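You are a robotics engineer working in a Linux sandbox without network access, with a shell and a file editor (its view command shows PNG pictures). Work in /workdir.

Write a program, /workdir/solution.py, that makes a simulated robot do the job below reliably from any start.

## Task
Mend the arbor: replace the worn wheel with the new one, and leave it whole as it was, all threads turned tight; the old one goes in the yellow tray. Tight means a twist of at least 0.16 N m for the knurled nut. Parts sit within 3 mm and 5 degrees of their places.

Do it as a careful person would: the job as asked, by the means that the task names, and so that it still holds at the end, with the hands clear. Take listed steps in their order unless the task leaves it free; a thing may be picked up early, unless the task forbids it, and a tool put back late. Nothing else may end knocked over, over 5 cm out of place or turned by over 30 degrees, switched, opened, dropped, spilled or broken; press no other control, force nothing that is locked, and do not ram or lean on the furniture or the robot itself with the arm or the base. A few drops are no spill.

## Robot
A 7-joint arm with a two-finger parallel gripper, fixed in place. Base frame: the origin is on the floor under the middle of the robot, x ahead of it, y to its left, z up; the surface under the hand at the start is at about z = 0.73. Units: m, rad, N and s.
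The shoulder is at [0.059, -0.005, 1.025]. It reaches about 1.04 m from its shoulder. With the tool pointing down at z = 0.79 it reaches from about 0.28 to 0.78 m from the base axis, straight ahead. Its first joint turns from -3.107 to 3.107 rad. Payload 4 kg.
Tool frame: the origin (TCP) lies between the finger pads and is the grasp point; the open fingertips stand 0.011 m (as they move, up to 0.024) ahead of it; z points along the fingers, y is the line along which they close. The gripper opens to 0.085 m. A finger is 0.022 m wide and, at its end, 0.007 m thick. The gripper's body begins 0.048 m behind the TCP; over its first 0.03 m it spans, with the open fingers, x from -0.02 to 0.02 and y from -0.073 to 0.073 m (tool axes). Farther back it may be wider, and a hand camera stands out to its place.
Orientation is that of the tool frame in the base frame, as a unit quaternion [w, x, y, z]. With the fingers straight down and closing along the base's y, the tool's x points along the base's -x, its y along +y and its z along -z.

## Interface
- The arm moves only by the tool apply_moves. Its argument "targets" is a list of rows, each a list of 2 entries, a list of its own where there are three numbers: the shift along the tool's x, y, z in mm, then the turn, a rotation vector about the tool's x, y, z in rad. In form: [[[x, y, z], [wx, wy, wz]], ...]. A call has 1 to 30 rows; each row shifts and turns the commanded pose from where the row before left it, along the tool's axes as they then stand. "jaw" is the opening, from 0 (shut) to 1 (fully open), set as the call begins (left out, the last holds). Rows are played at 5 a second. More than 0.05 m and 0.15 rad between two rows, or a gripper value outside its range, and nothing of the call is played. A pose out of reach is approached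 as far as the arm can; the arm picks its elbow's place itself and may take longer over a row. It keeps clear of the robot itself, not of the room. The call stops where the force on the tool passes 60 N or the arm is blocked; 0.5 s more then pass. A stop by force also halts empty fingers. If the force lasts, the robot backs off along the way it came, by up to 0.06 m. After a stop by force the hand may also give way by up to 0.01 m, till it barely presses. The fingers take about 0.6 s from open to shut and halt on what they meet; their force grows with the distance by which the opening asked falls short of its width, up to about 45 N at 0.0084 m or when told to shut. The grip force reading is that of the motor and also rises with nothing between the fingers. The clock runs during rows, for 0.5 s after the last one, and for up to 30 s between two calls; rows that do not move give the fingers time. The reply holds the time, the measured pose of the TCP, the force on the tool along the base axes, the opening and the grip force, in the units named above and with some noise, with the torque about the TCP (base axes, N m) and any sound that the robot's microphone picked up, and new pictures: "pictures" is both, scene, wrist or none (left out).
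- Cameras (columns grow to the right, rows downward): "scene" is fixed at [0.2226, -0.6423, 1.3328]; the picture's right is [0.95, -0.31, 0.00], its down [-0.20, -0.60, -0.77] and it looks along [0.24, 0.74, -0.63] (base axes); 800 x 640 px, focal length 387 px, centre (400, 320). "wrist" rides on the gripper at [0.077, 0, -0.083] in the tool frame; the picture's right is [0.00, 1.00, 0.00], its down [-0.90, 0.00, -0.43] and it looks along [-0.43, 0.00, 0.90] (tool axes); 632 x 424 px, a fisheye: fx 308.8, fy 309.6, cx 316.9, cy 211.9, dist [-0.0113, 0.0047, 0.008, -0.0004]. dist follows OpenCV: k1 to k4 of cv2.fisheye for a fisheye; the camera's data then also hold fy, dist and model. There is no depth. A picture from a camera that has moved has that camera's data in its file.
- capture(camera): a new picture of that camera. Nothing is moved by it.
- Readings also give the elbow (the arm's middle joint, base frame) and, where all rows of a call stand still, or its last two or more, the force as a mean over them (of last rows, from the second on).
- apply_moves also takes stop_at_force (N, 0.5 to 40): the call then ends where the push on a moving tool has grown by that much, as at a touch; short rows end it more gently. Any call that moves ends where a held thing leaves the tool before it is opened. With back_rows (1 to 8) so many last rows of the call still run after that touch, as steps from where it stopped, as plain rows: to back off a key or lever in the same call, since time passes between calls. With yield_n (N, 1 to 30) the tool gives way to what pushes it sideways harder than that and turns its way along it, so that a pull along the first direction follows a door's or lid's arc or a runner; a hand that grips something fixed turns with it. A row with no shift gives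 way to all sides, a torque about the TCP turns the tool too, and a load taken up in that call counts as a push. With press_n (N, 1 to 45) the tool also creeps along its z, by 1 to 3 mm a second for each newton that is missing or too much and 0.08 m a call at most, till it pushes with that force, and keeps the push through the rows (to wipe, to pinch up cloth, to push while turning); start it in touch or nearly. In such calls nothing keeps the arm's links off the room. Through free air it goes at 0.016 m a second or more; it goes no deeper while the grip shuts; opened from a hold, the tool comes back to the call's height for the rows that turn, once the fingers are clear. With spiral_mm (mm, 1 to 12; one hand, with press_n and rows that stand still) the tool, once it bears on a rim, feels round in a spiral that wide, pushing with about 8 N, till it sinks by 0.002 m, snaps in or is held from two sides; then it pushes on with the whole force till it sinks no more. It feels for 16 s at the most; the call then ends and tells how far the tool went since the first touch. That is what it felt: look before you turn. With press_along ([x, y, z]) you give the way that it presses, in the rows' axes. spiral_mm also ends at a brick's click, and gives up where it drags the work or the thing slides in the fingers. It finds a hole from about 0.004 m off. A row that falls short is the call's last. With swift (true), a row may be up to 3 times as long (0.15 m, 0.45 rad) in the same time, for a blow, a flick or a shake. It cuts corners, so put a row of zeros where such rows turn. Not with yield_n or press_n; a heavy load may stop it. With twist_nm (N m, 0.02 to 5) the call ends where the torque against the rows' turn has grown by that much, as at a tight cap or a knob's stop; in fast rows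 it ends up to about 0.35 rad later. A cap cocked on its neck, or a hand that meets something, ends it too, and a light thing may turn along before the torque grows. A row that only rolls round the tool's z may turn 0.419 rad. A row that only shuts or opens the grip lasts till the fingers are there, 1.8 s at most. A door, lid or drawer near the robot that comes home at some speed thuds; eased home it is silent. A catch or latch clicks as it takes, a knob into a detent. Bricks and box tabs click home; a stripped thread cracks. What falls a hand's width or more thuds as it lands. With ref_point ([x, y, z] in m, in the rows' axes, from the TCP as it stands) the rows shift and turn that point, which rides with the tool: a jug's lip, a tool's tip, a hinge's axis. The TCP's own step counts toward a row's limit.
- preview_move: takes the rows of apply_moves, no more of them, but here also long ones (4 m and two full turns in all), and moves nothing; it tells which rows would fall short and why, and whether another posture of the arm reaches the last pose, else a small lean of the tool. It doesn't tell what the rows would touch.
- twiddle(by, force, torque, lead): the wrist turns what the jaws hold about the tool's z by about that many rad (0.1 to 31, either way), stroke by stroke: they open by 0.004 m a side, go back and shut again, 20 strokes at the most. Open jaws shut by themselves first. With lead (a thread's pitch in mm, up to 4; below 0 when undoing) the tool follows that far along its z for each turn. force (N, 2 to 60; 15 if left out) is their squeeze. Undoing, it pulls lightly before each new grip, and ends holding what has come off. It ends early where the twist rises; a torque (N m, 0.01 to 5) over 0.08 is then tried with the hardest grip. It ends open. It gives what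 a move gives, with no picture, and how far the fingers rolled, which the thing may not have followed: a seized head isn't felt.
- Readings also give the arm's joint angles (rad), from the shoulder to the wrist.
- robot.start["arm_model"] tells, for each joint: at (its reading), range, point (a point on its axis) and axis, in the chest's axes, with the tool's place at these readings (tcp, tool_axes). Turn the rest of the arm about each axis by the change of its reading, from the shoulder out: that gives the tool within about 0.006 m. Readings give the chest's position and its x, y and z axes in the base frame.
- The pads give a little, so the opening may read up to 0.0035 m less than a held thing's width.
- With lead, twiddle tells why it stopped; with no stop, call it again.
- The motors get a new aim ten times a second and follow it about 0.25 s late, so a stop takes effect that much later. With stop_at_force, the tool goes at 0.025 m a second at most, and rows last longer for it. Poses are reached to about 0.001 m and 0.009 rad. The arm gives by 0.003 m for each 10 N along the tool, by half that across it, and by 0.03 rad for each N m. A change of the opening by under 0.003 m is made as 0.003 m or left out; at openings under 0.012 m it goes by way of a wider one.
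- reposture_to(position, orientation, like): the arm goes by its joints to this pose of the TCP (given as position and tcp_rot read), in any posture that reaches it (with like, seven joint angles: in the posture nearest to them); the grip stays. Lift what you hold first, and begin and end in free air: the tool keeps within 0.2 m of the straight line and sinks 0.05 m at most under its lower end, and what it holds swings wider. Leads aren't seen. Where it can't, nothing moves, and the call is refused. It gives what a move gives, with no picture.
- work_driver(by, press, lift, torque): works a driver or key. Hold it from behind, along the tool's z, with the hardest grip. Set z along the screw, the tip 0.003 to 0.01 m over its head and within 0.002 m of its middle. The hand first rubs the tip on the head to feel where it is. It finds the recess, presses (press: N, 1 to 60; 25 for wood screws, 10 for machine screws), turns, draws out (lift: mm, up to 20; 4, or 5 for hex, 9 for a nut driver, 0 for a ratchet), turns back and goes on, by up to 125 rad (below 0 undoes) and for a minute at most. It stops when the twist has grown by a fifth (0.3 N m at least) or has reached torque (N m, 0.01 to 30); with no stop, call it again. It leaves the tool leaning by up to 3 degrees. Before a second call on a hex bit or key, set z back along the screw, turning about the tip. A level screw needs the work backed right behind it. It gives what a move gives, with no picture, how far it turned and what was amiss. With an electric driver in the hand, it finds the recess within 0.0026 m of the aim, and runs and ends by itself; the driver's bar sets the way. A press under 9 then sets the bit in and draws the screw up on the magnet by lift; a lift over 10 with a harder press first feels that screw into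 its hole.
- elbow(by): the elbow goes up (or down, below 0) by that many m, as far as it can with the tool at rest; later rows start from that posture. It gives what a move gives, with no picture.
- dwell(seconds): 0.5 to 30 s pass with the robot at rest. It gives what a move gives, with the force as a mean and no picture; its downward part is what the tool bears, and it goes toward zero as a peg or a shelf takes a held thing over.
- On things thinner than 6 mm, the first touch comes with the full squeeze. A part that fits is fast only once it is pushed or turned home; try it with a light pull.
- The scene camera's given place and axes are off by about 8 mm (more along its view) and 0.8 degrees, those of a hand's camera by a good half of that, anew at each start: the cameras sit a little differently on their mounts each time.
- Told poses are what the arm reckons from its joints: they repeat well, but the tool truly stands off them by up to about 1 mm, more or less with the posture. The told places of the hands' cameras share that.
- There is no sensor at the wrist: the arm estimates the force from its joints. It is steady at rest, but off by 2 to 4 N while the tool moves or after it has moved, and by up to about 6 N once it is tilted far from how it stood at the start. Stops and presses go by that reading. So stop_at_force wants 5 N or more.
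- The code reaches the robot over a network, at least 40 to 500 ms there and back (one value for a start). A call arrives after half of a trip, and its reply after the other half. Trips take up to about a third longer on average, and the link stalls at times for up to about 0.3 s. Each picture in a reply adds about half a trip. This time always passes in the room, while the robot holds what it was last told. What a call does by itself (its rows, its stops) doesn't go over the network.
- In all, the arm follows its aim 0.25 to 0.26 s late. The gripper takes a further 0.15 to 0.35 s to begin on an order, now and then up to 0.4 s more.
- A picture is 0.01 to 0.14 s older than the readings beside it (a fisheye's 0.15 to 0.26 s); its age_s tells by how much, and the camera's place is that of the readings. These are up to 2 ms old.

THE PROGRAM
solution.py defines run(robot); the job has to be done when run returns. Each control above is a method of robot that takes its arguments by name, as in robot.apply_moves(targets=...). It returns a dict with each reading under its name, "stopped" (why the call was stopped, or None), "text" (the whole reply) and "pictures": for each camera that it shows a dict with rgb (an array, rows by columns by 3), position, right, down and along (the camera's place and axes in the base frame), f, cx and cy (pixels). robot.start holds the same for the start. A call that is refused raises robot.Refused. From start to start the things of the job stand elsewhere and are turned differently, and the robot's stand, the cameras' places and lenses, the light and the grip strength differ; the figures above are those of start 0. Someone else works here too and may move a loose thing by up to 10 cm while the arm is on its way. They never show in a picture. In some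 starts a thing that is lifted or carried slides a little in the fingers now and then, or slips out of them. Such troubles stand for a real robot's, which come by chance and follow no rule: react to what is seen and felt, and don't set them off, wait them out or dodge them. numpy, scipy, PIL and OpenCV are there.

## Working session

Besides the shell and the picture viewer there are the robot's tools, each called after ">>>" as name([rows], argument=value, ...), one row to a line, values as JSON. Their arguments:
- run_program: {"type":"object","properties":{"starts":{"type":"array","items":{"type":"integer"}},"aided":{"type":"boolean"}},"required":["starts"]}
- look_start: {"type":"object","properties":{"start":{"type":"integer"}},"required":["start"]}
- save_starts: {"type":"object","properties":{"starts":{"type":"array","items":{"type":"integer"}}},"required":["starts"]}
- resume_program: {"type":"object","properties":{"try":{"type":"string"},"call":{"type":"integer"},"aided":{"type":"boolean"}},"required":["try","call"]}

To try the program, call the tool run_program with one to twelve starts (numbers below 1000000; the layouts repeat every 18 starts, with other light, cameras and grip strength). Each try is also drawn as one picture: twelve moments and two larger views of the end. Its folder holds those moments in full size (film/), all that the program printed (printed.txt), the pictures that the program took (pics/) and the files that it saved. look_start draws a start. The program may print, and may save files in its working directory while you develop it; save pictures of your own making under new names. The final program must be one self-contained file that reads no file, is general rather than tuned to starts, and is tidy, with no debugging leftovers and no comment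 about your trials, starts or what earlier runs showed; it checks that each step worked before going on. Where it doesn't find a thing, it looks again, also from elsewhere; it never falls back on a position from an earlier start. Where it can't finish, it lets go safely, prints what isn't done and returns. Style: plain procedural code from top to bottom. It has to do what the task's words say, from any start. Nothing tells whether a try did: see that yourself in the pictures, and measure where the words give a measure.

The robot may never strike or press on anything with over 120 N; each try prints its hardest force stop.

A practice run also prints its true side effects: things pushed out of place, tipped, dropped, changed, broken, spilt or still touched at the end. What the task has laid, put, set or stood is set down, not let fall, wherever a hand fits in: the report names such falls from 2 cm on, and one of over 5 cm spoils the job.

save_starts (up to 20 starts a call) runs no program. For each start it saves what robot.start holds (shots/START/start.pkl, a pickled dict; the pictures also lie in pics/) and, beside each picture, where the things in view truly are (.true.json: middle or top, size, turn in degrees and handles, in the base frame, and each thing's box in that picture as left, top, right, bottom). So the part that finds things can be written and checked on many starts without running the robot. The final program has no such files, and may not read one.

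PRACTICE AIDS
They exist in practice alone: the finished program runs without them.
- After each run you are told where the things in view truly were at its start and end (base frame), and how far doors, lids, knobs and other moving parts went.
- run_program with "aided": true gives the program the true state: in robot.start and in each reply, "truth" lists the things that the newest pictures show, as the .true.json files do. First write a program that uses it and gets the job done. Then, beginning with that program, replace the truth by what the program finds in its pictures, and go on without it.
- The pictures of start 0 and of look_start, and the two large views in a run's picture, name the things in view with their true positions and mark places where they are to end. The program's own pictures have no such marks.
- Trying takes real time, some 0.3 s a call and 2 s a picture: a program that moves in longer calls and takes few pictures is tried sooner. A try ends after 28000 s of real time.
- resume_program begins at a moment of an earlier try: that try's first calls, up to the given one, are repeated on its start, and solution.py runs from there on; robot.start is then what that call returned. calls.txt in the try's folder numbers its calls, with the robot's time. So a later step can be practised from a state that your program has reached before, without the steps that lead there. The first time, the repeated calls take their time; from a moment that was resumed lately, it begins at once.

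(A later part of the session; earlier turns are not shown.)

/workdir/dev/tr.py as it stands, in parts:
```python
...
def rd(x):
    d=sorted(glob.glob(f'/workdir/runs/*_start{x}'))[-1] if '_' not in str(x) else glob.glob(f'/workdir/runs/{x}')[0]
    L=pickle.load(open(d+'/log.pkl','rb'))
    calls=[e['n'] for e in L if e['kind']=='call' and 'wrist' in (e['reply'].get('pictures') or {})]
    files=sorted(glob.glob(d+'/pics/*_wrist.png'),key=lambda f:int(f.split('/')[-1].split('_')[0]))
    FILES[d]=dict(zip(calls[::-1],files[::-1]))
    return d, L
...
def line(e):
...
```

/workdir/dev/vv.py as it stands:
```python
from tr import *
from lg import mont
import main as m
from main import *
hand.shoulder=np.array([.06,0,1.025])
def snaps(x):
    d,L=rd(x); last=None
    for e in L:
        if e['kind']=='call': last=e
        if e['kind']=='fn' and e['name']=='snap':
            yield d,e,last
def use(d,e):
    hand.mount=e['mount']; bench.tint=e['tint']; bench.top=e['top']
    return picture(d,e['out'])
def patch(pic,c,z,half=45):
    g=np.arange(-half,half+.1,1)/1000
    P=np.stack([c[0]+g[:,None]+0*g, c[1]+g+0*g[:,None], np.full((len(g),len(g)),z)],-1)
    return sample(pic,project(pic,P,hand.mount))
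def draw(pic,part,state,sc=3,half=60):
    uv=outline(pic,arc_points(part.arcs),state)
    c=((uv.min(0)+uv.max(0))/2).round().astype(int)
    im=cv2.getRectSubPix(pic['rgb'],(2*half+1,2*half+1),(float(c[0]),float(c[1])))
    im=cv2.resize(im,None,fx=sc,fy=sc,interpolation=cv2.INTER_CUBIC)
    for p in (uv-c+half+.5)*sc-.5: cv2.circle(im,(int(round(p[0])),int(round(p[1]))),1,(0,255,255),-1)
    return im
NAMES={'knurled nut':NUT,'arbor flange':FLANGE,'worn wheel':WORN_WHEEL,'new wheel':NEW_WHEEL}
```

>>> run_program(starts=[1003,1008,1009,1012,1013,1021,1022,1023,1024,1042,1044,1017], aided=true)

```text
start 1003: the program ran to its end; ended at 1142 s after 500 calls; force stops 0; side effects: none; picture: runs/022_start1003/film.png
truly, at the start (base frame, m): arbor middle [0.74, 0.005, 0.796], turned -47.0 degrees; new wheel middle [0.66, 0.232, 0.747], turned -159.0 degrees; arbor flange middle [0.74, 0.005, 0.844], turned -47.0 degrees; knurled nut middle [0.74, 0.005, 0.857], turned -47.0 degrees; worn wheel middle [0.74, 0.005, 0.83], turned -47.0 degrees; tray top [0.753, -0.187, 0.734], turned -123.0 degrees
truly, at the end (base frame, m): arbor middle [0.74, 0.005, 0.796], turned -47.0 degrees; new wheel middle [0.74, 0.005, 0.83], turned -65.0 degrees; arbor flange middle [0.74, 0.005, 0.844], turned 78.0 degrees; knurled nut middle [0.74, 0.005, 0.857], turned -74.0 degrees; worn wheel middle [0.752, -0.186, 0.742], turned -79.0 degrees; tray top [0.753, -0.187, 0.734], turned -123.0 degrees; yellow tray middle [0.753, -0.187, 0.745], turned -123.0 degrees
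mode 0
Trying again: the flange lay upside down.
Trying again: the nut's thread has not caught.
Done: the new wheel is on, the nut is tight and the worn wheel is in the tray.

start 1008: the program ran to its end; ended at 988 s after 493 calls; force stops 0; side effects: none; picture: runs/022_start1008/film.png
truly, at the start (base frame, m): arbor middle [0.569, 0.021, 0.796], turned -80.0 degrees; new wheel middle [0.49, 0.233, 0.747], turned -4.0 degrees; arbor flange middle [0.569, 0.021, 0.844], turned -80.0 degrees; knurled nut middle [0.569, 0.021, 0.857], turned -80.0 degrees; worn wheel middle [0.569, 0.021, 0.83], turned -80.0 degrees; tray top [0.51, -0.231, 0.734], turned -98.0 degrees; wheel board middle [0.53, 0.241, 0.74], turned -110.0 degrees; black plug middle [0.605, 0.479, 0.737], turned 90.0 degrees; black plug middle [0.605, 0.515, 0.737], turned 90.0 degrees; red plug middle [0.605, 0.536, 0.737], turned 90.0 degrees
truly, at the end (base frame, m): arbor middle [0.569, 0.021, 0.796], turned -80.0 degrees; new wheel middle [0.569, 0.021, 0.83], turned 87.0 degrees; arbor flange middle [0.569, 0.021, 0.844], turned 8.0 degrees; knurled nut middle [0.569, 0.021, 0.857], turned 53.0 degrees; worn wheel middle [0.511, -0.231, 0.742], turned -90.0 degrees; tray top [0.51, -0.232, 0.734], turned -98.0 degrees; yellow tray middle [0.51, -0.232, 0.745], turned -98.0 degrees
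mode 1
Trying again: the fingers did not close on the nut.
Trying again: the nut's thread has not caught.
Done: the new wheel is on, the nut is tight and the worn wheel is in the tray.

start 1009: the program ran to its end; ended at 1250 s after 660 calls; force stops 0; side effects: none; picture: runs/022_start1009/film.png
truly, at the start (base frame, m): arbor middle [0.754, -0.11, 0.796], turned -150.0 degrees; new wheel middle [0.68, 0.043, 0.747], turned 128.0 degrees; arbor flange middle [0.754, -0.11, 0.844], turned -150.0 degrees; knurled nut middle [0.754, -0.11, 0.857], turned -150.0 degrees; worn wheel middle [0.754, -0.11, 0.83], turned -150.0 degrees; tray top [0.709, -0.343, 0.734], turned -90.0 degrees; wheel board middle [0.71, 0.157, 0.74], turned -66.0 degrees
truly, at the end (base frame, m): arbor middle [0.754, -0.11, 0.796], turned -150.0 degrees; new wheel middle [0.754, -0.11, 0.83], turned -153.0 degrees; arbor flange middle [0.754, -0.11, 0.844], turned -76.0 degrees; knurled nut middle [0.754, -0.11, 0.857], turned -87.0 degrees; worn wheel middle [0.709, -0.342, 0.742], turned -139.0 degrees; tray top [0.71, -0.343, 0.734], turned -90.0 degrees; yellow tray middle [0.71, -0.343, 0.745], turned -90.0 degrees
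mode 1
Trying again: the flange slipped out of the fingers.
Trying again: the nut slipped out of the fingers.
Trying again: the nut slipped out of the fingers.
Trying again: the nut slipped out of the fingers.
Trying again: the nut slipped out of the fingers.
Trying again: the flange slipped out of the fingers.
Trying again: the flange lay upside down.
Done: the new wheel is on, the nut is tight and the worn wheel is in the tray.

start 1012: the program ran to its end; ended at 1038 s after 518 calls; force stops 0; side effects: none; picture: runs/022_start1012/film.png
truly, at the start (base frame, m): arbor middle [0.675, -0.137, 0.796], turned -61.0 degrees; new wheel middle [0.778, 0.06, 0.746], turned -127.0 degrees; arbor flange middle [0.675, -0.137, 0.844], turned -61.0 degrees; knurled nut middle [0.675, -0.137, 0.857], turned -61.0 degrees; worn wheel middle [0.675, -0.137, 0.83], turned -61.0 degrees; tray top [0.7, -0.359, 0.734], turned -93.0 degrees
truly, at the end (base frame, m): arbor middle [0.675, -0.137, 0.796], turned -61.0 degrees; new wheel middle [0.675, -0.137, 0.83], turned -88.0 degrees; arbor flange middle [0.675, -0.137, 0.844], turned 57.0 degrees; knurled nut middle [0.675, -0.137, 0.857], turned 30.0 degrees; worn wheel middle [0.701, -0.36, 0.742], turned -50.0 degrees; tray top [0.7, -0.359, 0.734], turned -93.0 degrees; yellow tray middle [0.7, -0.359, 0.745], turned -93.0 degrees
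mode 0
Trying again: the fingers did not close on the flange.
Trying again: the flange lay upside down.
Trying again: the nut's thread has not caught.
Done: the new wheel is on, the nut is tight and the worn wheel is in the tray.

start 1013: the program ran to its end; ended at 1028 s after 550 calls; force stops 0; side effects: none; picture: runs/022_start1013/film.png
truly, at the start (base frame, m): arbor middle [0.666, 0.065, 0.796], turned -104.0 degrees; new wheel middle [0.55, 0.191, 0.747], turned -97.0 degrees; arbor flange middle [0.666, 0.065, 0.844], turned -104.0 degrees; knurled nut middle [0.666, 0.065, 0.857], turned -104.0 degrees; worn wheel middle [0.666, 0.065, 0.83], turned -104.0 degrees; tray top [0.62, -0.144, 0.734], turned -103.0 degrees
truly, at the end (base frame, m): arbor middle [0.666, 0.065, 0.796], turned -104.0 degrees; new wheel middle [0.667, 0.064, 0.83], turned -21.0 degrees; arbor flange middle [0.667, 0.065, 0.844], turned 1.0 degrees; knurled nut middle [0.666, 0.065, 0.857], turned 169.0 degrees; worn wheel middle [0.622, -0.143, 0.742], turned -123.0 degrees; tray top [0.621, -0.144, 0.734], turned -103.0 degrees; yellow tray middle [0.621, -0.144, 0.745], turned -103.0 degrees
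mode 0
Trying again: the flange lay upside down.
Trying again: the fingers do not get round the nut.
Done: the new wheel is on, the nut is tight and the worn wheel is in the tray.

start 1021: the program ran to its end; ended at 2455 s after 1048 calls; force stops 0; side effects: none; picture: runs/022_start1021/film.png
truly, at the start (base frame, m): arbor middle [0.74, 0.005, 0.796], turned -47.0 degrees; new wheel middle [0.66, 0.232, 0.747], turned -159.0 degrees; arbor flange middle [0.74, 0.005, 0.844], turned -47.0 degrees; knurled nut middle [0.74, 0.005, 0.857], turned -47.0 degrees; worn wheel middle [0.74, 0.005, 0.83], turned -47.0 degrees; tray top [0.753, -0.187, 0.734], turned -123.0 degrees
truly, at the end (base frame, m): arbor middle [0.74, 0.005, 0.796], turned -47.0 degrees; new wheel middle [0.74, 0.005, 0.83], turned -84.0 degrees; arbor flange middle [0.74, 0.005, 0.844], turned 43.0 degrees; knurled nut middle [0.739, 0.005, 0.857], turned 75.0 degrees; worn wheel middle [0.754, -0.187, 0.742], turned -80.0 degrees; tray top [0.753, -0.187, 0.734], turned -123.0 degrees; wheel board middle [0.664, 0.205, 0.74], turned -91.0 degrees; yellow tray middle [0.753, -0.187, 0.745], turned -123.0 degrees; end stop middle [0.975, 0.005, 0.752], turned -103.0 degrees
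mode 0
Trying again: the flange lay upside down.
Trying again: the fingers did not close on the nut.
Trying again: the nut does not come tight.
Trying again: the nut does not come tight.
Trying again: the nut does not come tight.
Trying again: the nut does not come tight.
Trying again: the nut does not come tight.
Trying again: the nut does not come tight.
Trying again: the nut does not come tight.
Stopped: the nut does not come tight. Not done: tighten the nut, check the tray.

start 1022: the program ran to its end; ended at 1077 s after 702 calls; force stops 0; side effects: none; picture: runs/022_start1022/film.png
truly, at the start (base frame, m): arbor middle [0.543, -0.043, 0.796], turned -94.0 degrees; new wheel middle [0.524, 0.208, 0.747], turned 133.0 degrees; arbor flange middle [0.543, -0.043, 0.844], turned -94.0 degrees; knurled nut middle [0.543, -0.043, 0.857], turned -94.0 degrees; worn wheel middle [0.543, -0.043, 0.83], turned -94.0 degrees; tray top [0.624, -0.217, 0.734], turned -68.0 degrees; wheel board middle [0.563, 0.184, 0.74], turned -99.0 degrees; yellow tray middle [0.624, -0.217, 0.745], turned -68.0 degrees
truly, at the end (base frame, m): 
mode 1
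Trying again: the nut slipped out of the fingers.
Trying again: the fingers do not get round the nut.
Trying again: the fingers do not get round the nut.
Trying again: the fingers do not get round the nut.
Trying again: the fingers do not get round the nut.
Trying again: the fingers do not get round the nut.
Trying again: the fingers do not get round the nut.
Trying again: the fingers do not get round the nut.
Trying again: the new wheel slipped out of the fingers.
Trying again: something is in the way of the flange.
Trying again: the fingers did not close on the flange.
Trying again: the fingers do not get round the flange.
Trying again: the fingers do not get round the flange.
Trying again: the fingers do not get round the flange.
Trying again: the fingers do not get round the flange.
Trying again: the fingers do not get round the flange.
Stopped: the fingers do not get round the flange. Not done: put the flange on, put the nut on, tighten the nut, check the tray.

start 1023: the program ran to its end; ended at 1047 s after 543 calls; force stops 0; side effects: none; picture: runs/022_start1023/film.png
truly, at the start (base frame, m): arbor middle [0.651, -0.043, 0.796], turned -119.0 degrees; new wheel middle [0.517, 0.224, 0.747], turned -57.0 degrees; arbor flange middle [0.651, -0.043, 0.844], turned -119.0 degrees; knurled nut middle [0.651, -0.043, 0.857], turned -119.0 degrees; worn wheel middle [0.651, -0.043, 0.83], turned -119.0 degrees; tray top [0.53, -0.293, 0.734], turned -64.0 degrees; wheel board middle [0.557, 0.201, 0.74], turned -123.0 degrees; black plug middle [0.606, 0.429, 0.737], turned 90.0 degrees
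truly, at the end (base frame, m): arbor middle [0.65, -0.043, 0.796], turned -119.0 degrees; new wheel middle [0.65, -0.043, 0.83], turned 3.0 degrees; arbor flange middle [0.651, -0.043, 0.844], turned -140.0 degrees; knurled nut middle [0.65, -0.043, 0.857], turned -13.0 degrees; worn wheel middle [0.529, -0.294, 0.742], turned -83.0 degrees; tray top [0.53, -0.293, 0.734], turned -64.0 degrees; yellow tray middle [0.53, -0.293, 0.745], turned -64.0 degrees
mode 1
Trying again: the flange lay upside down.
Trying again: the flange slipped out of the fingers.
Trying again: the nut slipped out of the fingers.
Done: the new wheel is on, the nut is tight and the worn wheel is in the tray.

start 1024: the program ran to its end; ended at 873 s after 432 calls; force stops 0; side effects: none; picture: runs/022_start1024/film.png
truly, at the start (base frame, m): arbor middle [0.715, -0.103, 0.796], turned -48.0 degrees; new wheel middle [0.683, 0.043, 0.747], turned 158.0 degrees; arbor flange middle [0.715, -0.103, 0.844], turned -48.0 degrees; knurled nut middle [0.715, -0.103, 0.857], turned -48.0 degrees; worn wheel middle [0.715, -0.103, 0.83], turned -48.0 degrees; tray top [0.707, -0.281, 0.734], turned -81.0 degrees; wheel board middle [0.724, 0.145, 0.74], turned -71.0 degrees
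truly, at the end (base frame, m): arbor middle [0.715, -0.103, 0.796], turned -48.0 degrees; new wheel middle [0.715, -0.103, 0.83], turned -125.0 degrees; arbor flange middle [0.715, -0.103, 0.844], turned 73.0 degrees; knurled nut middle [0.715, -0.103, 0.857], turned 163.0 degrees; worn wheel middle [0.708, -0.279, 0.742], turned -31.0 degrees; tray top [0.708, -0.281, 0.734], turned -81.0 degrees; yellow tray middle [0.708, -0.281, 0.745], turned -81.0 degrees
mode 0
Trying again: the flange lay upside down.
Done: the new wheel is on, the nut is tight and the worn wheel is in the tray.

start 1042: the program ran to its end; ended at 906 s after 493 calls; force stops 0; side effects: none; picture: runs/022_start1042/film.png
truly, at the start (base frame, m): arbor middle [0.715, -0.103, 0.796], turned -48.0 degrees; new wheel middle [0.683, 0.043, 0.747], turned 158.0 degrees; arbor flange middle [0.715, -0.103, 0.844], turned -48.0 degrees; knurled nut middle [0.715, -0.103, 0.857], turned -48.0 degrees; worn wheel middle [0.715, -0.103, 0.83], turned -48.0 degrees; tray top [0.707, -0.281, 0.734], turned -81.0 degrees; wheel board middle [0.724, 0.145, 0.74], turned -71.0 degrees
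truly, at the end (base frame, m): arbor middle [0.715, -0.103, 0.796], turned -48.0 degrees; new wheel middle [0.715, -0.103, 0.83], turned -125.0 degrees; arbor flange middle [0.715, -0.103, 0.844], turned 110.0 degrees; knurled nut middle [0.715, -0.103, 0.857], turned 132.0 degrees; worn wheel middle [0.706, -0.282, 0.742], turned -35.0 degrees; tray top [0.708, -0.281, 0.734], turned -81.0 degrees; yellow tray middle [0.708, -0.281, 0.745], turned -81.0 degrees
mode 1
Trying again: the nut's thread has not caught.
Done: the new wheel is on, the nut is tight and the worn wheel is in the tray.

start 1044: the program ran to its end; ended at 1100 s after 650 calls; force stops 0; side effects: none; picture: runs/022_start1044/film.png
truly, at the start (base frame, m): arbor middle [0.569, 0.021, 0.796], turned -80.0 degrees; new wheel middle [0.49, 0.233, 0.747], turned -4.0 degrees; arbor flange middle [0.569, 0.021, 0.844], turned -80.0 degrees; knurled nut middle [0.569, 0.021, 0.857], turned -80.0 degrees; worn wheel middle [0.569, 0.021, 0.83], turned -80.0 degrees; tray top [0.51, -0.231, 0.734], turned -98.0 degrees; wheel board middle [0.53, 0.241, 0.74], turned -110.0 degrees; yellow tray middle [0.51, -0.231, 0.745], turned -98.0 degrees; end stop middle [0.775, 0.005, 0.752], turned -103.0 degrees
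truly, at the end (base frame, m): arbor middle [0.569, 0.021, 0.796], turned -80.0 degrees; new wheel middle [0.569, 0.021, 0.83], turned 91.0 degrees; arbor flange middle [0.438, 0.092, 0.747], turned 175.0 degrees; knurled nut middle [0.407, 0.017, 0.737], turned 116.0 degrees; worn wheel middle [0.509, -0.233, 0.742], turned -90.0 degrees; tray top [0.51, -0.231, 0.734], turned -98.0 degrees; yellow tray middle [0.51, -0.231, 0.745], turned -98.0 degrees
mode 1
Trying again: the flange is nowhere to be seen.
Trying again: the flange is nowhere to be seen.
Trying again: the flange is nowhere to be seen.
Trying again: the flange is nowhere to be seen.
Trying again: the flange is nowhere to be seen.
Trying again: the flange is nowhere to be seen.
Trying again: the flange is nowhere to be seen.
Stopped: the flange is nowhere to be seen. Not done: put the flange on, put the nut on, tighten the nut, check the tray.

start 1017: the program ran to its end; ended at 893 s after 447 calls; force stops 0; side effects: none; picture: runs/022_start1017/film.png
truly, at the start (base frame, m): arbor middle [0.765, -0.058, 0.796], turned -43.0 degrees; new wheel middle [0.7, 0.225, 0.747], turned 178.0 degrees; arbor flange middle [0.765, -0.058, 0.844], turned -43.0 degrees; knurled nut middle [0.765, -0.058, 0.857], turned -43.0 degrees; worn wheel middle [0.765, -0.058, 0.83], turned -43.0 degrees; tray top [0.676, -0.287, 0.734], turned -72.0 degrees
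truly, at the end (base frame, m): arbor middle [0.765, -0.058, 0.796], turned -43.0 degrees; new wheel middle [0.765, -0.058, 0.83], turned -116.0 degrees; arbor flange middle [0.765, -0.058, 0.844], turned -46.0 degrees; knurled nut middle [0.765, -0.058, 0.857], turned -52.0 degrees; worn wheel middle [0.678, -0.286, 0.742], turned -21.0 degrees; tray top [0.676, -0.287, 0.734], turned -72.0 degrees; yellow tray middle [0.676, -0.287, 0.745], turned -72.0 degrees
mode 0
Trying again: the nut slipped out of the fingers.
Trying again: the nut is not where it was seen.
Trying again: the flange slipped out of the fingers.
Done: the new wheel is on, the nut is tight and the worn wheel is in the tray.
```

```bash
cd /workdir/dev; python3 t9.py 022 | sed 's/the //g; s/slipped out of fingers/SLIP/g; s/retry>//g; s/put_on>//g' | cut -c1-900; python3 - <<'EOF'
from tr import *
d,L=rd('022_start1021')
n=[e['n'] for e in L if e['kind']=='call' and 'tighten' in e['chain']][0]
for e in L:
    if n-22<=e['n']<=n+10 and line(e): print(line(e)[:210])
EOF
```

```text
start1003 tilts [0, 0, 0, 0] Tz [0.64, 0.09, 0.1] [280 flange lay upside down] [402 nut's thread has not caught]
start1008 tilts [0, 0, 0, 0] Tz [0.18, 0.32, 0.2] [184 fingers did not close on nut] [384 nut's thread has not caught]
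start1009 tilts [0, 0, 0, 0] Tz [0.32, 0.2, 0.57] [153 flange SLIP] at[0.585, -0.168, 0.858] tip>park>set_down>travel>rise ->arbor flange[0.596, -0.161, 0.736]/0 [216 nut SLIP] at[0.6, -0.089, 0.912] turn_over>tip>park>set_down>travel>rise ->knurled nut[0.578, -0.092, 0.737]/0 [248 nut SLIP] at[0.59, -0.063, 0.897] turn_over>tip>park>set_down>travel ->knurled nut[0.557, 0.004, 0.737]/0 [280 nut SLIP] at[0.598, -0.09, 0.89] turn_over>tip>park>set_down>travel>rise ->knurled nut[0.545, -0.174, 0.737]/180 [312 nut SLIP] at[0.601, -0.091, 0.899] turn_over>tip>park>set_down>travel>rise ->knurled nut[0.649, -0.117, 0.744]/90 [484 flange SLIP] at[0.579, -0.165, 0.869] pick_up>lay_flat>tip>park>set_down>travel>rise ->arbor flange[0.562, -0.14, 0.736]/180 [540 flange lay upside down]
start1012 tilts [0, 0, 0, 0] Tz [0.32, 0.58, 0.54] [135 fingers did not close on flange] [294 flange lay upside down] [417 nut's thread has not caught]
start1013 tilts [0, 0, 0, 0] Tz [0.52, 0.16, 0.24] [276 flange lay upside down] [391 fingers do not get round nut]
start1017 tilts [0, 0, 0, 0] Tz [0.42, 0.24, 0.59] [201 nut SLIP] at[0.611, -0.033, 0.914] tip>park>set_down>travel>rise ->knurled nut[0.699, -0.097, 0.737]/0 [206 nut is not where it was seen] [282 flange SLIP] at[0.591, -0.122, 0.804] pick_up ->arbor flange[0.598, -0.074, 0.736]/0
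start1021 tilts [180, 0, 0, 0] Tz [0.02, -0.04, 0.03] [276 flange lay upside down] [354 fingers did not close on nut] [466 nut does not come tight] [553 nut does not come tight] [634 nut does not come tight] [715 nut does not come tight] [799 nut does not come tight] [883 nut does not come tight] [964 nut does not come tight] [1045 nut does not come tight]
start1022 tilts [180, 0, 0, 0] Tz [] [186 nut SLIP] at[0.42, 0.076, 0.914] turn_over>tip>park>set_down>travel>rise ->knurled nut[0.093, 0.173, 0.053]/180 [232 fingers do not get round nut] [267 fingers do not get round nut] [304 fingers do not get round nut] [359 fingers do not get round nut] [394 fingers do not get round nut] [442 fingers do not get round nut] [477 fingers do not get round nut] [496 new wheel SLIP] at[0.523, 0.209, 0.901] slide_on>travel>rise ->new wheel[0.525, 0.208, 0.747]/0 [564 something is in way of flange] [585 fingers did not close on flange] [610 fingers do not get round flange] [623 fingers do not get round flange] [636 fingers do not get round flange] [661 fingers do not get round flange] [686 fingers do not get round flange] [699 fingers do not get round flange]
start1023 tilts [0, 0, 0, 0] Tz [0.03, 0.39, 0.11] [314 flange lay upside down] [328 flange SLIP] at[0.492, -0.107, 0.9] slide_on>travel>rise ->arbor flange[0.489, -0.121, 0.736]/0 [373 nut SLIP] at[0.486, -0.022, 0.804] pick_up ->knurled nut[0.495, -0.051, 0.744]/90
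start1024 tilts [0, 0, 0, 0] Tz [-0.01, 0.39, 0.25] [276 flange lay upside down]
start1042 tilts [0, 0, 0, 0] Tz [0.5, 0.37, 0.11] [384 nut's thread has not caught]
start1044 tilts [180, 90, 0, 0] Tz [] [290 flange is nowhere to be seen] [342 flange is nowhere to be seen] [394 flange is nowhere to be seen] [448 flange is nowhere to be seen] [498 flange is nowhere to be seen] [548 flange is nowhere to be seen] [596 flange is nowhere to be seen] [648 flange is nowhere to be seen]
366 713s run>put_on>put_on>pick_up>close_in>go x13 {'stop_at_force': 7} p[0.6214, -0.0017, 0.7573] F[-0.0, 0.0, 1.0] Tz0.02 w0.04 
367 714s ut_on>put_on>pick_up>close_in>grip>set_opening x1 {'jaw': 0.0} p[0.6215, -0.0016, 0.7577] F[-1.0, 1.0, 1.0] Tz-0.04 w0.0273 
368 716s t_on>put_on>pick_up>close_in>carry>set_opening x1 {'jaw': 0.274} p[0.6215, -0.0017, 0.7577] F[-1.0, 1.0, 1.0] Tz-0.05 w0.0273 
369 717s run>put_on>put_on>pick_up>go x3  p[0.6212, -0.0019, 0.8025] F[0.0, 2.0, 1.0] Tz0.05 w0.0273 
   pick_up None
370 719s run>put_on>put_on>slide_on>travel>rise>go x4  p[0.6219, -0.0017, 0.9039] F[-0.0, 2.0, -1.0] Tz0.0 w0.0273 
371 723s run>put_on>put_on>slide_on>travel>go x17  p[0.7383, 0.0041, 0.901] F[-1.0, 2.0, -1.0] Tz-0.01 w0.0273 
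372 SNAP run>put_on>put_on>slide_on>check_grip>snap new wh[0.74, 0.005, 0.83]/0 arbor [0.74, 0.005, 0.844]/0 knurle[0.738, 0.004, 0.88]/180 worn w[0.754, -0.187, 0.742]/0
   fit nut n1 [0.7376, 0.0027, 0.8873, 0.0, -0.0055] q1.00
   check_grip True [-1.4, -0.0, 13.7] -0.007
373 724s run>put_on>put_on>slide_on>go x2  p[0.7398, 0.0062, 0.9006] F[-1.0, 1.0, 1.0] Tz-0.13 w0.0273 
374 725s run>put_on>put_on>slide_on>go x2  p[0.7392, 0.0058, 0.898] F[-1.0, 0.0, -1.0] Tz0.06 w0.0273 
375 728s run>put_on>put_on>slide_on>lower>go x7 {'stop_at_force': 7} p[0.7391, 0.0051, 0.8817] F[3.0, 0.0, 2.0] Tz0.1 w0.0273 
376 729s run>put_on>put_on>slide_on>set_opening x1 {'jaw': 0.0} p[0.7393, 0.0052, 0.8816] F[2.0, -1.0, 1.0] Tz-0.01 w0.0273 
377 736s run>put_on>put_on>slide_on>go x30 {'twist_nm': 1.0} p[0.7394, 0.0044, 0.879] F[3.0, 6.0, 0.0] Tz-0.02 w0.0273 
378 736s run>put_on>put_on>slide_on>go x1 {'twist_nm': 1.0} p[0.7395, 0.0044, 0.879] F[3.0, 6.0, 0.0] Tz-0.03 w0.0273 
379 738s run>put_on>put_on>slide_on>go x2  p[0.7393, 0.0041, 0.8812] F[3.0, 5.0, -1.0] Tz-0.06 w0.0273 
380 739s run>put_on>put_on>slide_on>go x2  p[0.7393, 0.0041, 0.881] F[3.0, 5.0, 1.0] Tz-0.05 w0.0273 
381 740s run>put_on>put_on>slide_on>release>set_opening x1 {'jaw': 0.459} p[0.7395, 0.0039, 0.8809] F[-1.0, 2.0, 0.0] Tz-0.07 w0.0392 
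382 742s t_on>put_on>is_on_spindle>stack_height>rise>go x2  p[0.7384, 0.0036, 0.8994] F[-0.0, 1.0, 1.0] Tz-0.09 w0.0392 
383 743s >put_on>is_on_spindle>stack_height>set_opening x1 {'jaw': 0.212} p[0.7381, 0.0034, 0.8995] F[-0.0, 1.0, 2.0] Tz-0.05 w0.0185 
384 744s on>put_on>is_on_spindle>stack_height>travel>go x2  p[0.7399, 0.0048, 0.9006] F[-2.0, 0.0, 0.0] Tz-0.07 w0.0185 
385 746s _on>put_on>is_on_spindle>stack_height>lower>go x21 {'stop_at_force': 7} p[0.7403, 0.0045, 0.8879] F[-2.0, 2.0, 2.0] Tz0.06 w0.0185 stopped in row 7: the force on the tool changed by as much as was aske
386 748s _on>put_on>is_on_spindle>stack_height>lower>go x17 {'stop_at_force': 7} p[0.7399, 0.0048, 0.888] F[-2.0, 2.0, 2.0] Tz-0.01 w0.0185 stopped in row 4: the force on the tool changed by as much as was aske
387 749s un>put_on>put_on>is_on_spindle>stack_height>go x2  p[0.7396, 0.0045, 0.8903] F[-0.0, 2.0, 2.0] Tz-0.03 w0.0185 
   stack_height 0.8638
   stack_height 0.8638
   put_on None
   stack_height 0.8638
388 750s run>tighten>reach_for_stack>rise>go x2  p[0.7391, 0.0041, 0.9012] F[-2.0, 1.0, 1.0] Tz-0.12 w0.0185 
389 751s run>tighten>reach_for_stack>set_opening x1 {'jaw': 0.471} p[0.7391, 0.005, 0.901] F[-2.0, 2.0, -0.0] Tz-0.16 w0.0405 
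390 758s run>tighten>reach_for_stack>travel>go x30  p[0.739, 0.0045, 0.9009] F[-0.0, 1.0, 2.0] Tz0.01 w0.0405 
391 760s run>tighten>reach_for_stack>travel>go x7  p[0.7394, 0.0046, 0.9009] F[-1.0, 0.0, 0.0] Tz0.05 w0.0405 
392 761s run>tighten>reach_for_stack>travel>go x2  p[0.7392, 0.0046, 0.8944] F[-1.0, 2.0, 1.0] Tz-0.02 w0.0405 
393 763s run>tighten>reach_for_stack>lower>go x7 {'stop_at_force': 7} p[0.7393, 0.0045, 0.8757] F[-1.0, 2.0, -0.0] Tz0.08 w0.0405 
394 765s run>tighten>grip>set_opening x1 {'jaw': 0.0} p[0.7394, 0.0046, 0.876] F[-1.0, 2.0, 0.0] Tz0.09 w0.0275 
395 770s run>tighten>roll x12 {'twist_nm': 0.25} p[0.7395, 0.0042, 0.876] F[-0.0, 1.0, 2.0] Tz-0.04 w0.0273 
396 771s run>tighten>release>set_opening x1 {'jaw': 0.459} p[0.7392, 0.0044, 0.8752] F[-1.0, 1.0, 0.0] Tz-0.03 w0.0392 
397 775s run>tighten>roll x11  p[0.7398, 0.0045, 0.8752] F[-1.0, 2.0, 1.0] Tz-0.05 w0.0392 
398 777s run>tighten>go x2  p[0.7386, 0.0048, 0.8774] F[-0.0, 1.0, 1.0] Tz0.03 w0.0392 
```

```bash
cd /workdir; ls; wc -l dev/main.py; cat dev/main.py | sed -n 1,420p
```

```text
dev
pics
runs
shots
solution.py
start0
942 dev/main.py
"""Mends the arbor: nut, flange and worn wheel off; new wheel, flange and nut on again.

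Parts are found with the wrist camera, and each step is checked by sight or touch.
Lengths are in metres, except the outlines and colour zones, which are in millimetres.
The place of a round part is the middle of its upper face.
"""
from types import SimpleNamespace

import cv2
import numpy as np
from scipy.optimize import least_squares
from scipy.spatial.transform import Rotation

UP = np.array([0.0, 0.0, 1.0])
STILL = [[0, 0, 0], [0, 0, 0]]
TRIES = 8

# The robot.
FULL_OPENING = 0.085
FINGERTIP = 0.0242                       # ahead of the TCP, fingers nearly shut
WRIST = 0.3095                           # behind the TCP
REACH = 0.729                            # from shoulder to wrist
SWING = 2.4                              # turn of the hand either way
CAMERA = np.array([0.077, 0.0, -0.083])
HAND_OUTLINE = np.array([[x, y, z] for x in (-0.02, 0.02) for y in np.linspace(-0.073, 0.073, 7)
                         for z in (-0.048, -0.08)] + [[x, y, -0.065] for x in (0.06, 0.1) for y in (-0.025, 0.025)])

# The bench, and a map of it with one cell per millimetre.
TABLE = 0.73
ARBOR_HEIGHT = 0.134
THREAD_LENGTH = 0.009
STROKE_RISE = 0.0015 * SWING / np.pi     # the nut's travel in one stroke of the hand
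TIGHT = 0.28                             # N m
TRAY_SIZE = np.array([0.13, 0.10])
TRAY_RIM = TABLE + 0.03
TRAY_FLOOR = TABLE + 0.004
MAP_CORNER = np.array([0.25, -0.6])
MAP = MAP_CORNER + np.stack(np.mgrid[:720, :1200], -1) / 1000
SURVEY = [(0.62, 0.0), (0.62, 0.26), (0.62, -0.26), (0.45, -0.26), (0.45, 0.0), (0.45, 0.26), (0.74, 0.15), (0.74, -0.15)]

# How the inside of an edge differs from its outside, as weights of red, green, blue and their spread.
LIGHTER = np.array([0.3, 0.5, 0.2, 0.0])
PINKER = np.array([0.7, -1.2, 0.5, 0.0])
REDDER = np.array([1.5, -1.0, -0.5, 0.0])
GREYER = np.array([0.0, 0.0, 0.0, -1.0])

# depth: how far its underside is ahead of the TCP in a grip; seat: how far that is under the nut's top.
# rim: its colour and least length, seen from above when the part stands on it.
# arcs: radius, height, angles from the camera's side, contrast.  zones: radii and colour, seen from above.
NUT = SimpleNamespace(
    name="nut", radius=0.014, height=0.014, depth=0.0268, seat=0.014, rim=("black", 23),
    arcs=[(13.6, -14, 0, 60, -LIGHTER), (13.6, 0, 120, 180, -LIGHTER)],
    zones=[(7, 11, "dark"), (19, 24, "ground")])
FLANGE = SimpleNamespace(
    name="flange", radius=0.017, height=0.012, depth=0.025, seat=0.026, rim=("pale", 20),
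    arcs=[(17, -2, 0, 55, PINKER + GREYER / 2), (17, -2, 125, 180, PINKER + GREYER / 2)],
    zones=[(0, 3, "dim"), (8, 14, "pale"), (20, 25, "ground")])
WORN_WHEEL = SimpleNamespace(
    name="worn wheel", radius=0.026, height=0.016, depth=0.0235, seat=0.042, rim=("brown", 44),
    arcs=[(5.6, 0.5, 0, 180, -LIGHTER), (17.4, 0.5, 0, 180, -PINKER), (26, -3, 130, 180, PINKER)],
    zones=[(8, 14, "pale"), (19, 24, "brown")])
NEW_WHEEL = SimpleNamespace(
    name="new wheel", radius=0.026, height=0.016, depth=0.0235, seat=0.042, rim=("pink", 44),
    arcs=[(5.6, 0.5, 0, 180, -LIGHTER), (17.4, 0.5, 0, 180, -PINKER), (26, 0, 125, 180, PINKER),
          (26, 0, 0, 55, PINKER + LIGHTER)],
    zones=[(8, 14, "pale"), (20, 24, "pink")])
STACK = SimpleNamespace(
    name="arbor",
    arcs=[(4.1, -0.3, 0, 180, LIGHTER), (13.6, 0.7, 110, 180, -LIGHTER), (13.6, -12.2, 0, 60, -LIGHTER),
          (26, -38.5, 0, 70, REDDER), (26, -28, 95, 125, REDDER)],
    zones=[(0, 3, "bright"), (7, 11, "dark")])

hand = SimpleNamespace()    # robot, last reply, held part and its pose in the fingers, camera correction
bench = SimpleNamespace()   # table colour, top of the arbor, height of its stack, last known places


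class Mishap(Exception):
    """A step has not worked and may be tried again."""


# ---------------------------------------------------------------- moving

def at(point, z):
    return np.array([point[0], point[1], z])


def distance(a, b):
    return np.linalg.norm(np.asarray(a)[..., :2] - np.asarray(b)[:2], axis=-1)


def bearing(point):
    return np.arctan2(point[1] - hand.shoulder[1], point[0] - hand.shoulder[0])


def nearer_way(yaw, point):
    """Of yaw and its opposite, the one for which the hand turns less at that point."""
    return bearing(point) + (yaw - bearing(point) + np.pi / 2) % np.pi - np.pi / 2


def frame(yaw, lean=0.0):
    """Tool axes with the camera's side facing yaw and the fingers leaning that way from straight down."""
    return Rotation.from_euler("ZXY", [yaw, np.pi, lean]).as_matrix()


def tool_axes():
    w, x, y, z = hand.reply["tcp_rot"]
    return Rotation.from_quat([x, y, z, w]).as_matrix()


def attitude():
    axes = tool_axes()
    return np.arctan2(axes[0, 1], -axes[1, 1]), np.arcsin(axes[2, 0])


def position():
    """The place of the held part, or of the TCP when the hand is empty."""
    return hand.reply["position"] + tool_axes() @ hand.offset


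def overreach(tcp, axes):
    """By how much the TCP has to come inwards to be within reach; below zero if it is."""
    wrist = tcp - WRIST * axes[:, 2] - hand.shoulder
    return np.hypot(wrist[0], wrist[1]) - np.sqrt(REACH ** 2 - wrist[2] ** 2)


def within_reach(point, axes):
    """The axes, leaning outwards no more than it takes to bring position() to the point."""
    nudge = Rotation.from_rotvec(0.004 * frame(bearing(point))[:, 1]).as_matrix()
    for _ in range(120):
        if overreach(point - axes @ hand.offset, axes) < 0:
            break
        axes = nudge @ axes
    return axes


def safe_height():
    """The height at which the fingers, and what they hold, pass over the arbor."""
    return bench.top[2] + 0.012 + (hand.part.height if hand.part else FINGERTIP)


def set_held(part, offset=(0, 0, 0), pitch=0.0):
    """Notes what is in the fingers, where, and at which lean of the tool it is to be set down."""
    hand.part, hand.offset, hand.pitch, hand.width = part, np.array(offset, float), pitch, hand.reply["width"]


def play(rows, **options):
    """Plays the rows and tells whether they were stopped."""
    for first in range(0, len(rows), 30):
        hand.reply = hand.robot.apply_moves(targets=rows[first:first + 30], **options)
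        part = hand.part
        if part and (hand.reply["width"] < hand.width - 0.0025 or "left the tool" in str(hand.reply["stopped"])):
            hand.reply = hand.robot.apply_moves(targets=[STILL] * 4, jaw=0.0)
            bench.places[part.name], bench.stack = position(), None
            bench.fallen.add(part.name)
            hand.width = hand.reply["width"]
            if hand.width < 0.008:
                set_held(None)
            raise Mishap(f"the {part.name} slipped " + ("in" if hand.part else "out of") + " the fingers")
        if hand.reply["stopped"]:
            return True
    return False


def go(point, yaw=None, lean=0.0, step=0.035, **options):
    """Moves position() in a straight line, and tells whether one of the options stopped it."""
    start, tcp, axes = position(), np.array(hand.reply["position"]), tool_axes()
    old = np.array(attitude())
    hand.aim = hand.aim if yaw is None else (yaw, lean)
    new = np.array(hand.aim)
    count = int(max(np.linalg.norm(point - start) / step, np.linalg.norm(new - old) / 0.135)) + 1
    rows = []
    for share in np.arange(1, count + 1) / count:
        waypoint = start + share * (point - start)
        next_axes = within_reach(waypoint, frame(*(old + share * (new - old))))
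        next_tcp = waypoint - next_axes @ hand.offset
        shift, turn = axes.T @ (next_tcp - tcp), Rotation.from_matrix(axes.T @ next_axes).as_rotvec()
        pieces = int(max(np.linalg.norm(shift) / 0.049, np.linalg.norm(turn) / 0.149)) + 1
        rows += [[(1000 * shift / pieces).tolist(), (turn / pieces).tolist()]] * pieces
        tcp, axes = next_tcp, next_axes
    stopped = play(rows + [STILL], **options)
    if stopped and not options:
        raise Mishap("the arm was stopped on its way")
    return stopped


def rise():
    if position()[2] < safe_height() - 0.003:
        go(at(position(), safe_height()))


def travel(point, yaw, lean=0.0):
    """Goes up, across and down to the point."""
    rise()
    go(at(point, max(point[2], safe_height())), yaw, lean)
    if point[2] < safe_height():
        go(point, yaw, lean)


def lower(z, beyond=0.006):
    """Goes gently down to a touch that is expected at height z, and returns the height reached."""
    for _ in range(3):
        before = position()[2]
        stopped = go(at(position(), z - beyond), step=0.003, stop_at_force=7)
        if not stopped or position()[2] < z + 0.002 or position()[2] > before - 0.001:
            break
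    return position()[2]


def roll(angle, lift=0.0, step=0.4, **options):
    """Turns the upright hand on the spot, anticlockwise from above, rising by lift half-way."""
    count = int(abs(angle) / step) + 1
    rows = [[[0, 0, 0], [0, 0, -angle / count]]] * count
    if lift:
        rows.insert(count // 2, [[0, 0, -1000 * lift], [0, 0, 0]])
    stopped = play(rows + [STILL], **options)
    hand.aim = attitude()[0], 0.0
    return stopped


def set_opening(width):
    play([STILL], jaw=min(1.0, width / FULL_OPENING))


def grip(part, width=None):
    set_opening(0.0)
    if abs(hand.reply["width"] - ((width or 2 * part.radius) - 0.001)) > 0.003:
        set_opening(2 * part.radius + 0.014)
        raise Mishap(f"the fingers did not close on the {part.name}")


def carry(part, offset):
    """Eases the grip for carrying, since a hard one flicks a sliding part away."""
    set_opening(hand.reply["width"] - 0.004)
    set_held(part, offset)


def release(part):
    set_held(None)
    set_opening(2 * part.radius + 0.011)


# ---------------------------------------------------------------- seeing

def snap():
    """A wrist picture, with the row from which on the fingers or their load hide the view."""
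    picture = dict(hand.robot.capture(camera="wrist")["pictures"]["wrist"])
    smooth = cv2.GaussianBlur(picture["rgb"].astype(np.float32), (0, 0), 0.8)
    picture["image"] = np.dstack([smooth, smooth.std(-1)])
    corner = [hand.part.radius + 0.005, 0, hand.part.height] if hand.part else [0.016, 0.04, 0.014]
    picture["last_row"] = project(picture, position() + tool_axes() @ corner, hand.mount)[1]
    return picture


def look(point, z):
    """A picture from straight above the point, with position() at height z."""
    if not hand.part and hand.reply["width"] < FULL_OPENING - 0.003:
        rise()
        set_opening(FULL_OPENING)
    yaw, lean = bearing(point), 0.0 if hand.part else 0.2
    travel(at(point - (frame(yaw, lean) @ (CAMERA - [0.015, 0, 0]))[:len(point)], z), yaw, lean)
    return snap()


def project(picture, points, mount):
    """Pixels of the points; mount corrects the camera's told place (3 numbers) and axes (3 more)."""
    told = np.array([picture["right"], picture["down"], picture["along"]]).T
    ray = (points - picture["position"] - told @ mount[:3]) @ (told @ Rotation.from_rotvec(mount[3:]).as_matrix())
    aside = np.hypot(ray[..., 0], ray[..., 1]) + 1e-12
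    angle = np.arctan2(aside, ray[..., 2])
    scale = angle * np.polyval([*picture["dist"][::-1], 1], angle ** 2) / aside
    return np.stack([picture["cx"] + picture["f"] * ray[..., 0] * scale,
                     picture["cy"] + picture["fy"] * ray[..., 1] * scale], -1)


def sample(picture, pixels):
    return cv2.remap(picture["image"], pixels.astype(np.float32), None, cv2.INTER_LINEAR, borderMode=cv2.BORDER_REPLICATE)


def colour_map(picture, z):
    """Lays the picture on the map at height z and sorts its colours by how they differ from the table's."""
    pixels = project(picture, np.dstack([MAP, np.full(MAP.shape[:2], z)]), hand.mount)
    seen = (pixels[..., 1] > 2) & (pixels[..., 1] < picture["last_row"])
    seen &= np.hypot(pixels[..., 0] - picture["cx"], pixels[..., 1] - picture["cy"]) < 0.93 * picture["cx"]
    r, g, b, _ = np.moveaxis(np.log(sample(picture, pixels) + 8), -1, 0)
    if bench.tint is None:
        bench.tint = np.median((r - g)[seen]), np.median((b - g)[seen])
    red, blue = r - g - bench.tint[0], b - g - bench.tint[1]
    glare = r > np.log(253)
    table = seen & (np.abs(red) < 0.1) & (np.abs(blue) < 0.1) & ~glare
    light = g - np.median(g[table if table.any() else seen])
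    plain = ~table & (red > 0.04) & (red < 0.36) & (blue > -0.12) & (blue - red < 0.12)
    washed_out = glare & (red < 0.36) & (blue > -0.03)
    colours = {
        "table": table & (light > -0.9),
        "wood": ((red > 0.2) & (blue < -0.1) | glare & (blue < -0.03)) & (blue > -0.5) & (light > -0.6),
        "yellow": blue < -0.5,
        "blue": (blue > 0.12) & (blue - red > 0.12) & ~glare,
        "pink": (red > 0.24) & (blue > -0.05) & (red + light / 2 > 0.3) | washed_out & (r > g + 0.04),
        "brown": (red > 0.22) & (blue > -0.1) & (red + light / 2 < 0.33),
        "pale": plain & (light > -0.4) | washed_out,
        "dark": plain & (light < -0.15),
        "bright": light > -0.2,
        "dim": light < -0.1,
    }
    colours["ground"] = colours["table"] | colours["wood"] | colours["yellow"] | colours["blue"]
    colours["black"] = ~colours["ground"] & (red < 0.36) & (light < -0.4)
    return {name: (mask & seen).astype(np.uint8) for name, mask in colours.items()}


def cell(points):
    index = np.rint((points[..., :2] - MAP_CORNER) * 1000).astype(int)
    return np.clip(index[..., 0], 0, MAP.shape[0] - 1), np.clip(index[..., 1], 0, MAP.shape[1] - 1)


def best_cell(score):
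    return MAP[np.unravel_index(np.argmax(score), score.shape)]


def zone_score(colours, zones):
    """For each cell, how well the rings around it have the colours of the zones."""
    radius = np.hypot(*np.mgrid[-30:31, -30:31])
    score = 1.0
    for inner, outer, colour in zones:
        ring = ((radius >= inner) & (radius <= outer)).astype(np.float32)
        score = score * cv2.filter2D(colours[colour], cv2.CV_32F, ring / ring.sum())
    return score


def largest_patch(mask):
    """The map points of the largest solid patch, or None if there is none of some size."""
    count, labels, stats, _ = cv2.connectedComponentsWithStats(cv2.morphologyEx(mask, cv2.MORPH_OPEN, np.ones((11, 11))))
    if count < 2 or stats[1:, cv2.CC_STAT_AREA].max() < 2500:
        return None
    return MAP[labels == 1 + np.argmax(stats[1:, cv2.CC_STAT_AREA])].astype(np.float32)


def spot_arbor(picture):
    """The bright tip of the spindle in the dark nut, above the blue base."""
    base = largest_patch(colour_map(picture, TABLE + 0.012)["blue"])
    if base is None:
        return None
    score = zone_score(colour_map(picture, TABLE + ARBOR_HEIGHT), STACK.zones) * (distance(MAP, base.mean(0)) < 0.07)
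    return best_cell(cv2.blur(score, (3, 3))) if score.max() > 0.3 else None


def tray_outline(picture):
    """The tray's middle, the yaw of a hand that closes along it, and whether all of it was seen."""
    patch = largest_patch(colour_map(picture, TRAY_RIM)["yellow"])
    if patch is None:
        return None, None, False
    middle, size, angle = cv2.minAreaRect(patch)
    yaw = np.radians(angle) + (np.pi / 2 if size[0] > size[1] else 0.0)
    whole = np.abs(sorted(size, reverse=True) - TRAY_SIZE).max() < 0.015
    return np.array(middle), nearer_way(yaw, middle), whole


def spot_tray(picture):
    return tray_outline(picture)[0]


def spot_part(picture, part):
    """The best match of the part's colours that also has its outline."""
    z = TABLE + 0.004 + part.height
    score = cv2.blur(zone_score(colour_map(picture, z), part.zones), (5, 5))
    eye = picture["position"]
    for height in bench.top[2] - np.arange(0, 0.06, 0.01):
        scale = (eye[2] - z) / (eye[2] - height)
        score[distance(MAP, eye + scale * (bench.top - eye)) < 0.018 * scale] = 0
    for _ in range(5):
        if score.max() < 0.5:
            break
        place = best_cell(score)
        if score.max() * fit(part, [picture], at(place, z), UP, lying_doubt(part), slack=6)[1] > 0.5:
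            return place
        score[distance(MAP, place) < 0.03] = 0
    return None


def standing_outline(picture, part):
    """The middle and the axis of the nearest patch that looks like the part on its rim and is not part of a lead."""
    colours, eye = colour_map(picture, TABLE + part.radius), picture["position"]
    colour, shortest = part.rim
    patches = cv2.morphologyEx(cv2.medianBlur(colours[colour], 5), cv2.MORPH_OPEN, np.ones((5, 5)))
    found = []
    for contour in cv2.findContours(patches, cv2.RETR_LIST, cv2.CHAIN_APPROX_SIMPLE)[0]:
        middle, size, angle = cv2.minAreaRect(MAP[contour[:, 0, 1], contour[:, 0, 0]].astype(np.float32))
        axis = frame(np.radians(angle))[:, 1 if size[0] > size[1] else 0]
        slant = 2 * part.radius * distance(middle, eye) / (eye[2] - TABLE)
        ends = np.outer(part.radius + np.arange(2, 14) / 1000, np.cross(axis, UP))
        joined = min(1 - colours["ground"][cell(at(middle, 0) + side * ends)].mean() for side in (1, -1))
        if (shortest / 1000 < max(size) < 2 * part.radius + 0.003 + slant / 4
                and part.height - 0.005 < min(size) < part.height + 0.004 + slant
                and joined < 0.25 and distance(middle, bench.top) > 0.045):
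            found.append((np.array(middle), axis))
    return min(found, key=lambda patch: distance(patch[0], eye), default=(None, None))


def shows_flat_face(picture, place):
    """Tells the flange's evenly lit underside from its dome, which mirrors the room."""
    x, y = np.mgrid[-14:15, -14:15] / 1000
    ring = np.stack([x, y, 0 * x], -1)[np.abs(np.hypot(x, y) - 0.011) < 0.003]
    light = np.log(sample(picture, project(picture, place + ring[None], hand.mount))[0, :, 1] + 8)
    slope = ring + UP
    return np.std(light - slope @ np.linalg.lstsq(slope, light, rcond=None)[0]) < 0.075


def search(name, spot):
    """Looks where the thing was last seen, then all over the table; returns its place and a picture from above it."""
    near, far = safe_height() + 0.03, safe_height() + 0.13
    views = [(place, far) for place in SURVEY]
    if name in bench.places:
        views = [(bench.places[name], near), (bench.places[name], far)] + views
    for place, z in views:
        for _ in range(4):
            picture = look(np.array(place[:2]), z)
            found = spot(picture)
            if found is None:
                break
            if z == near and distance(found, place) < 0.02:
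                bench.places[name] = found
```

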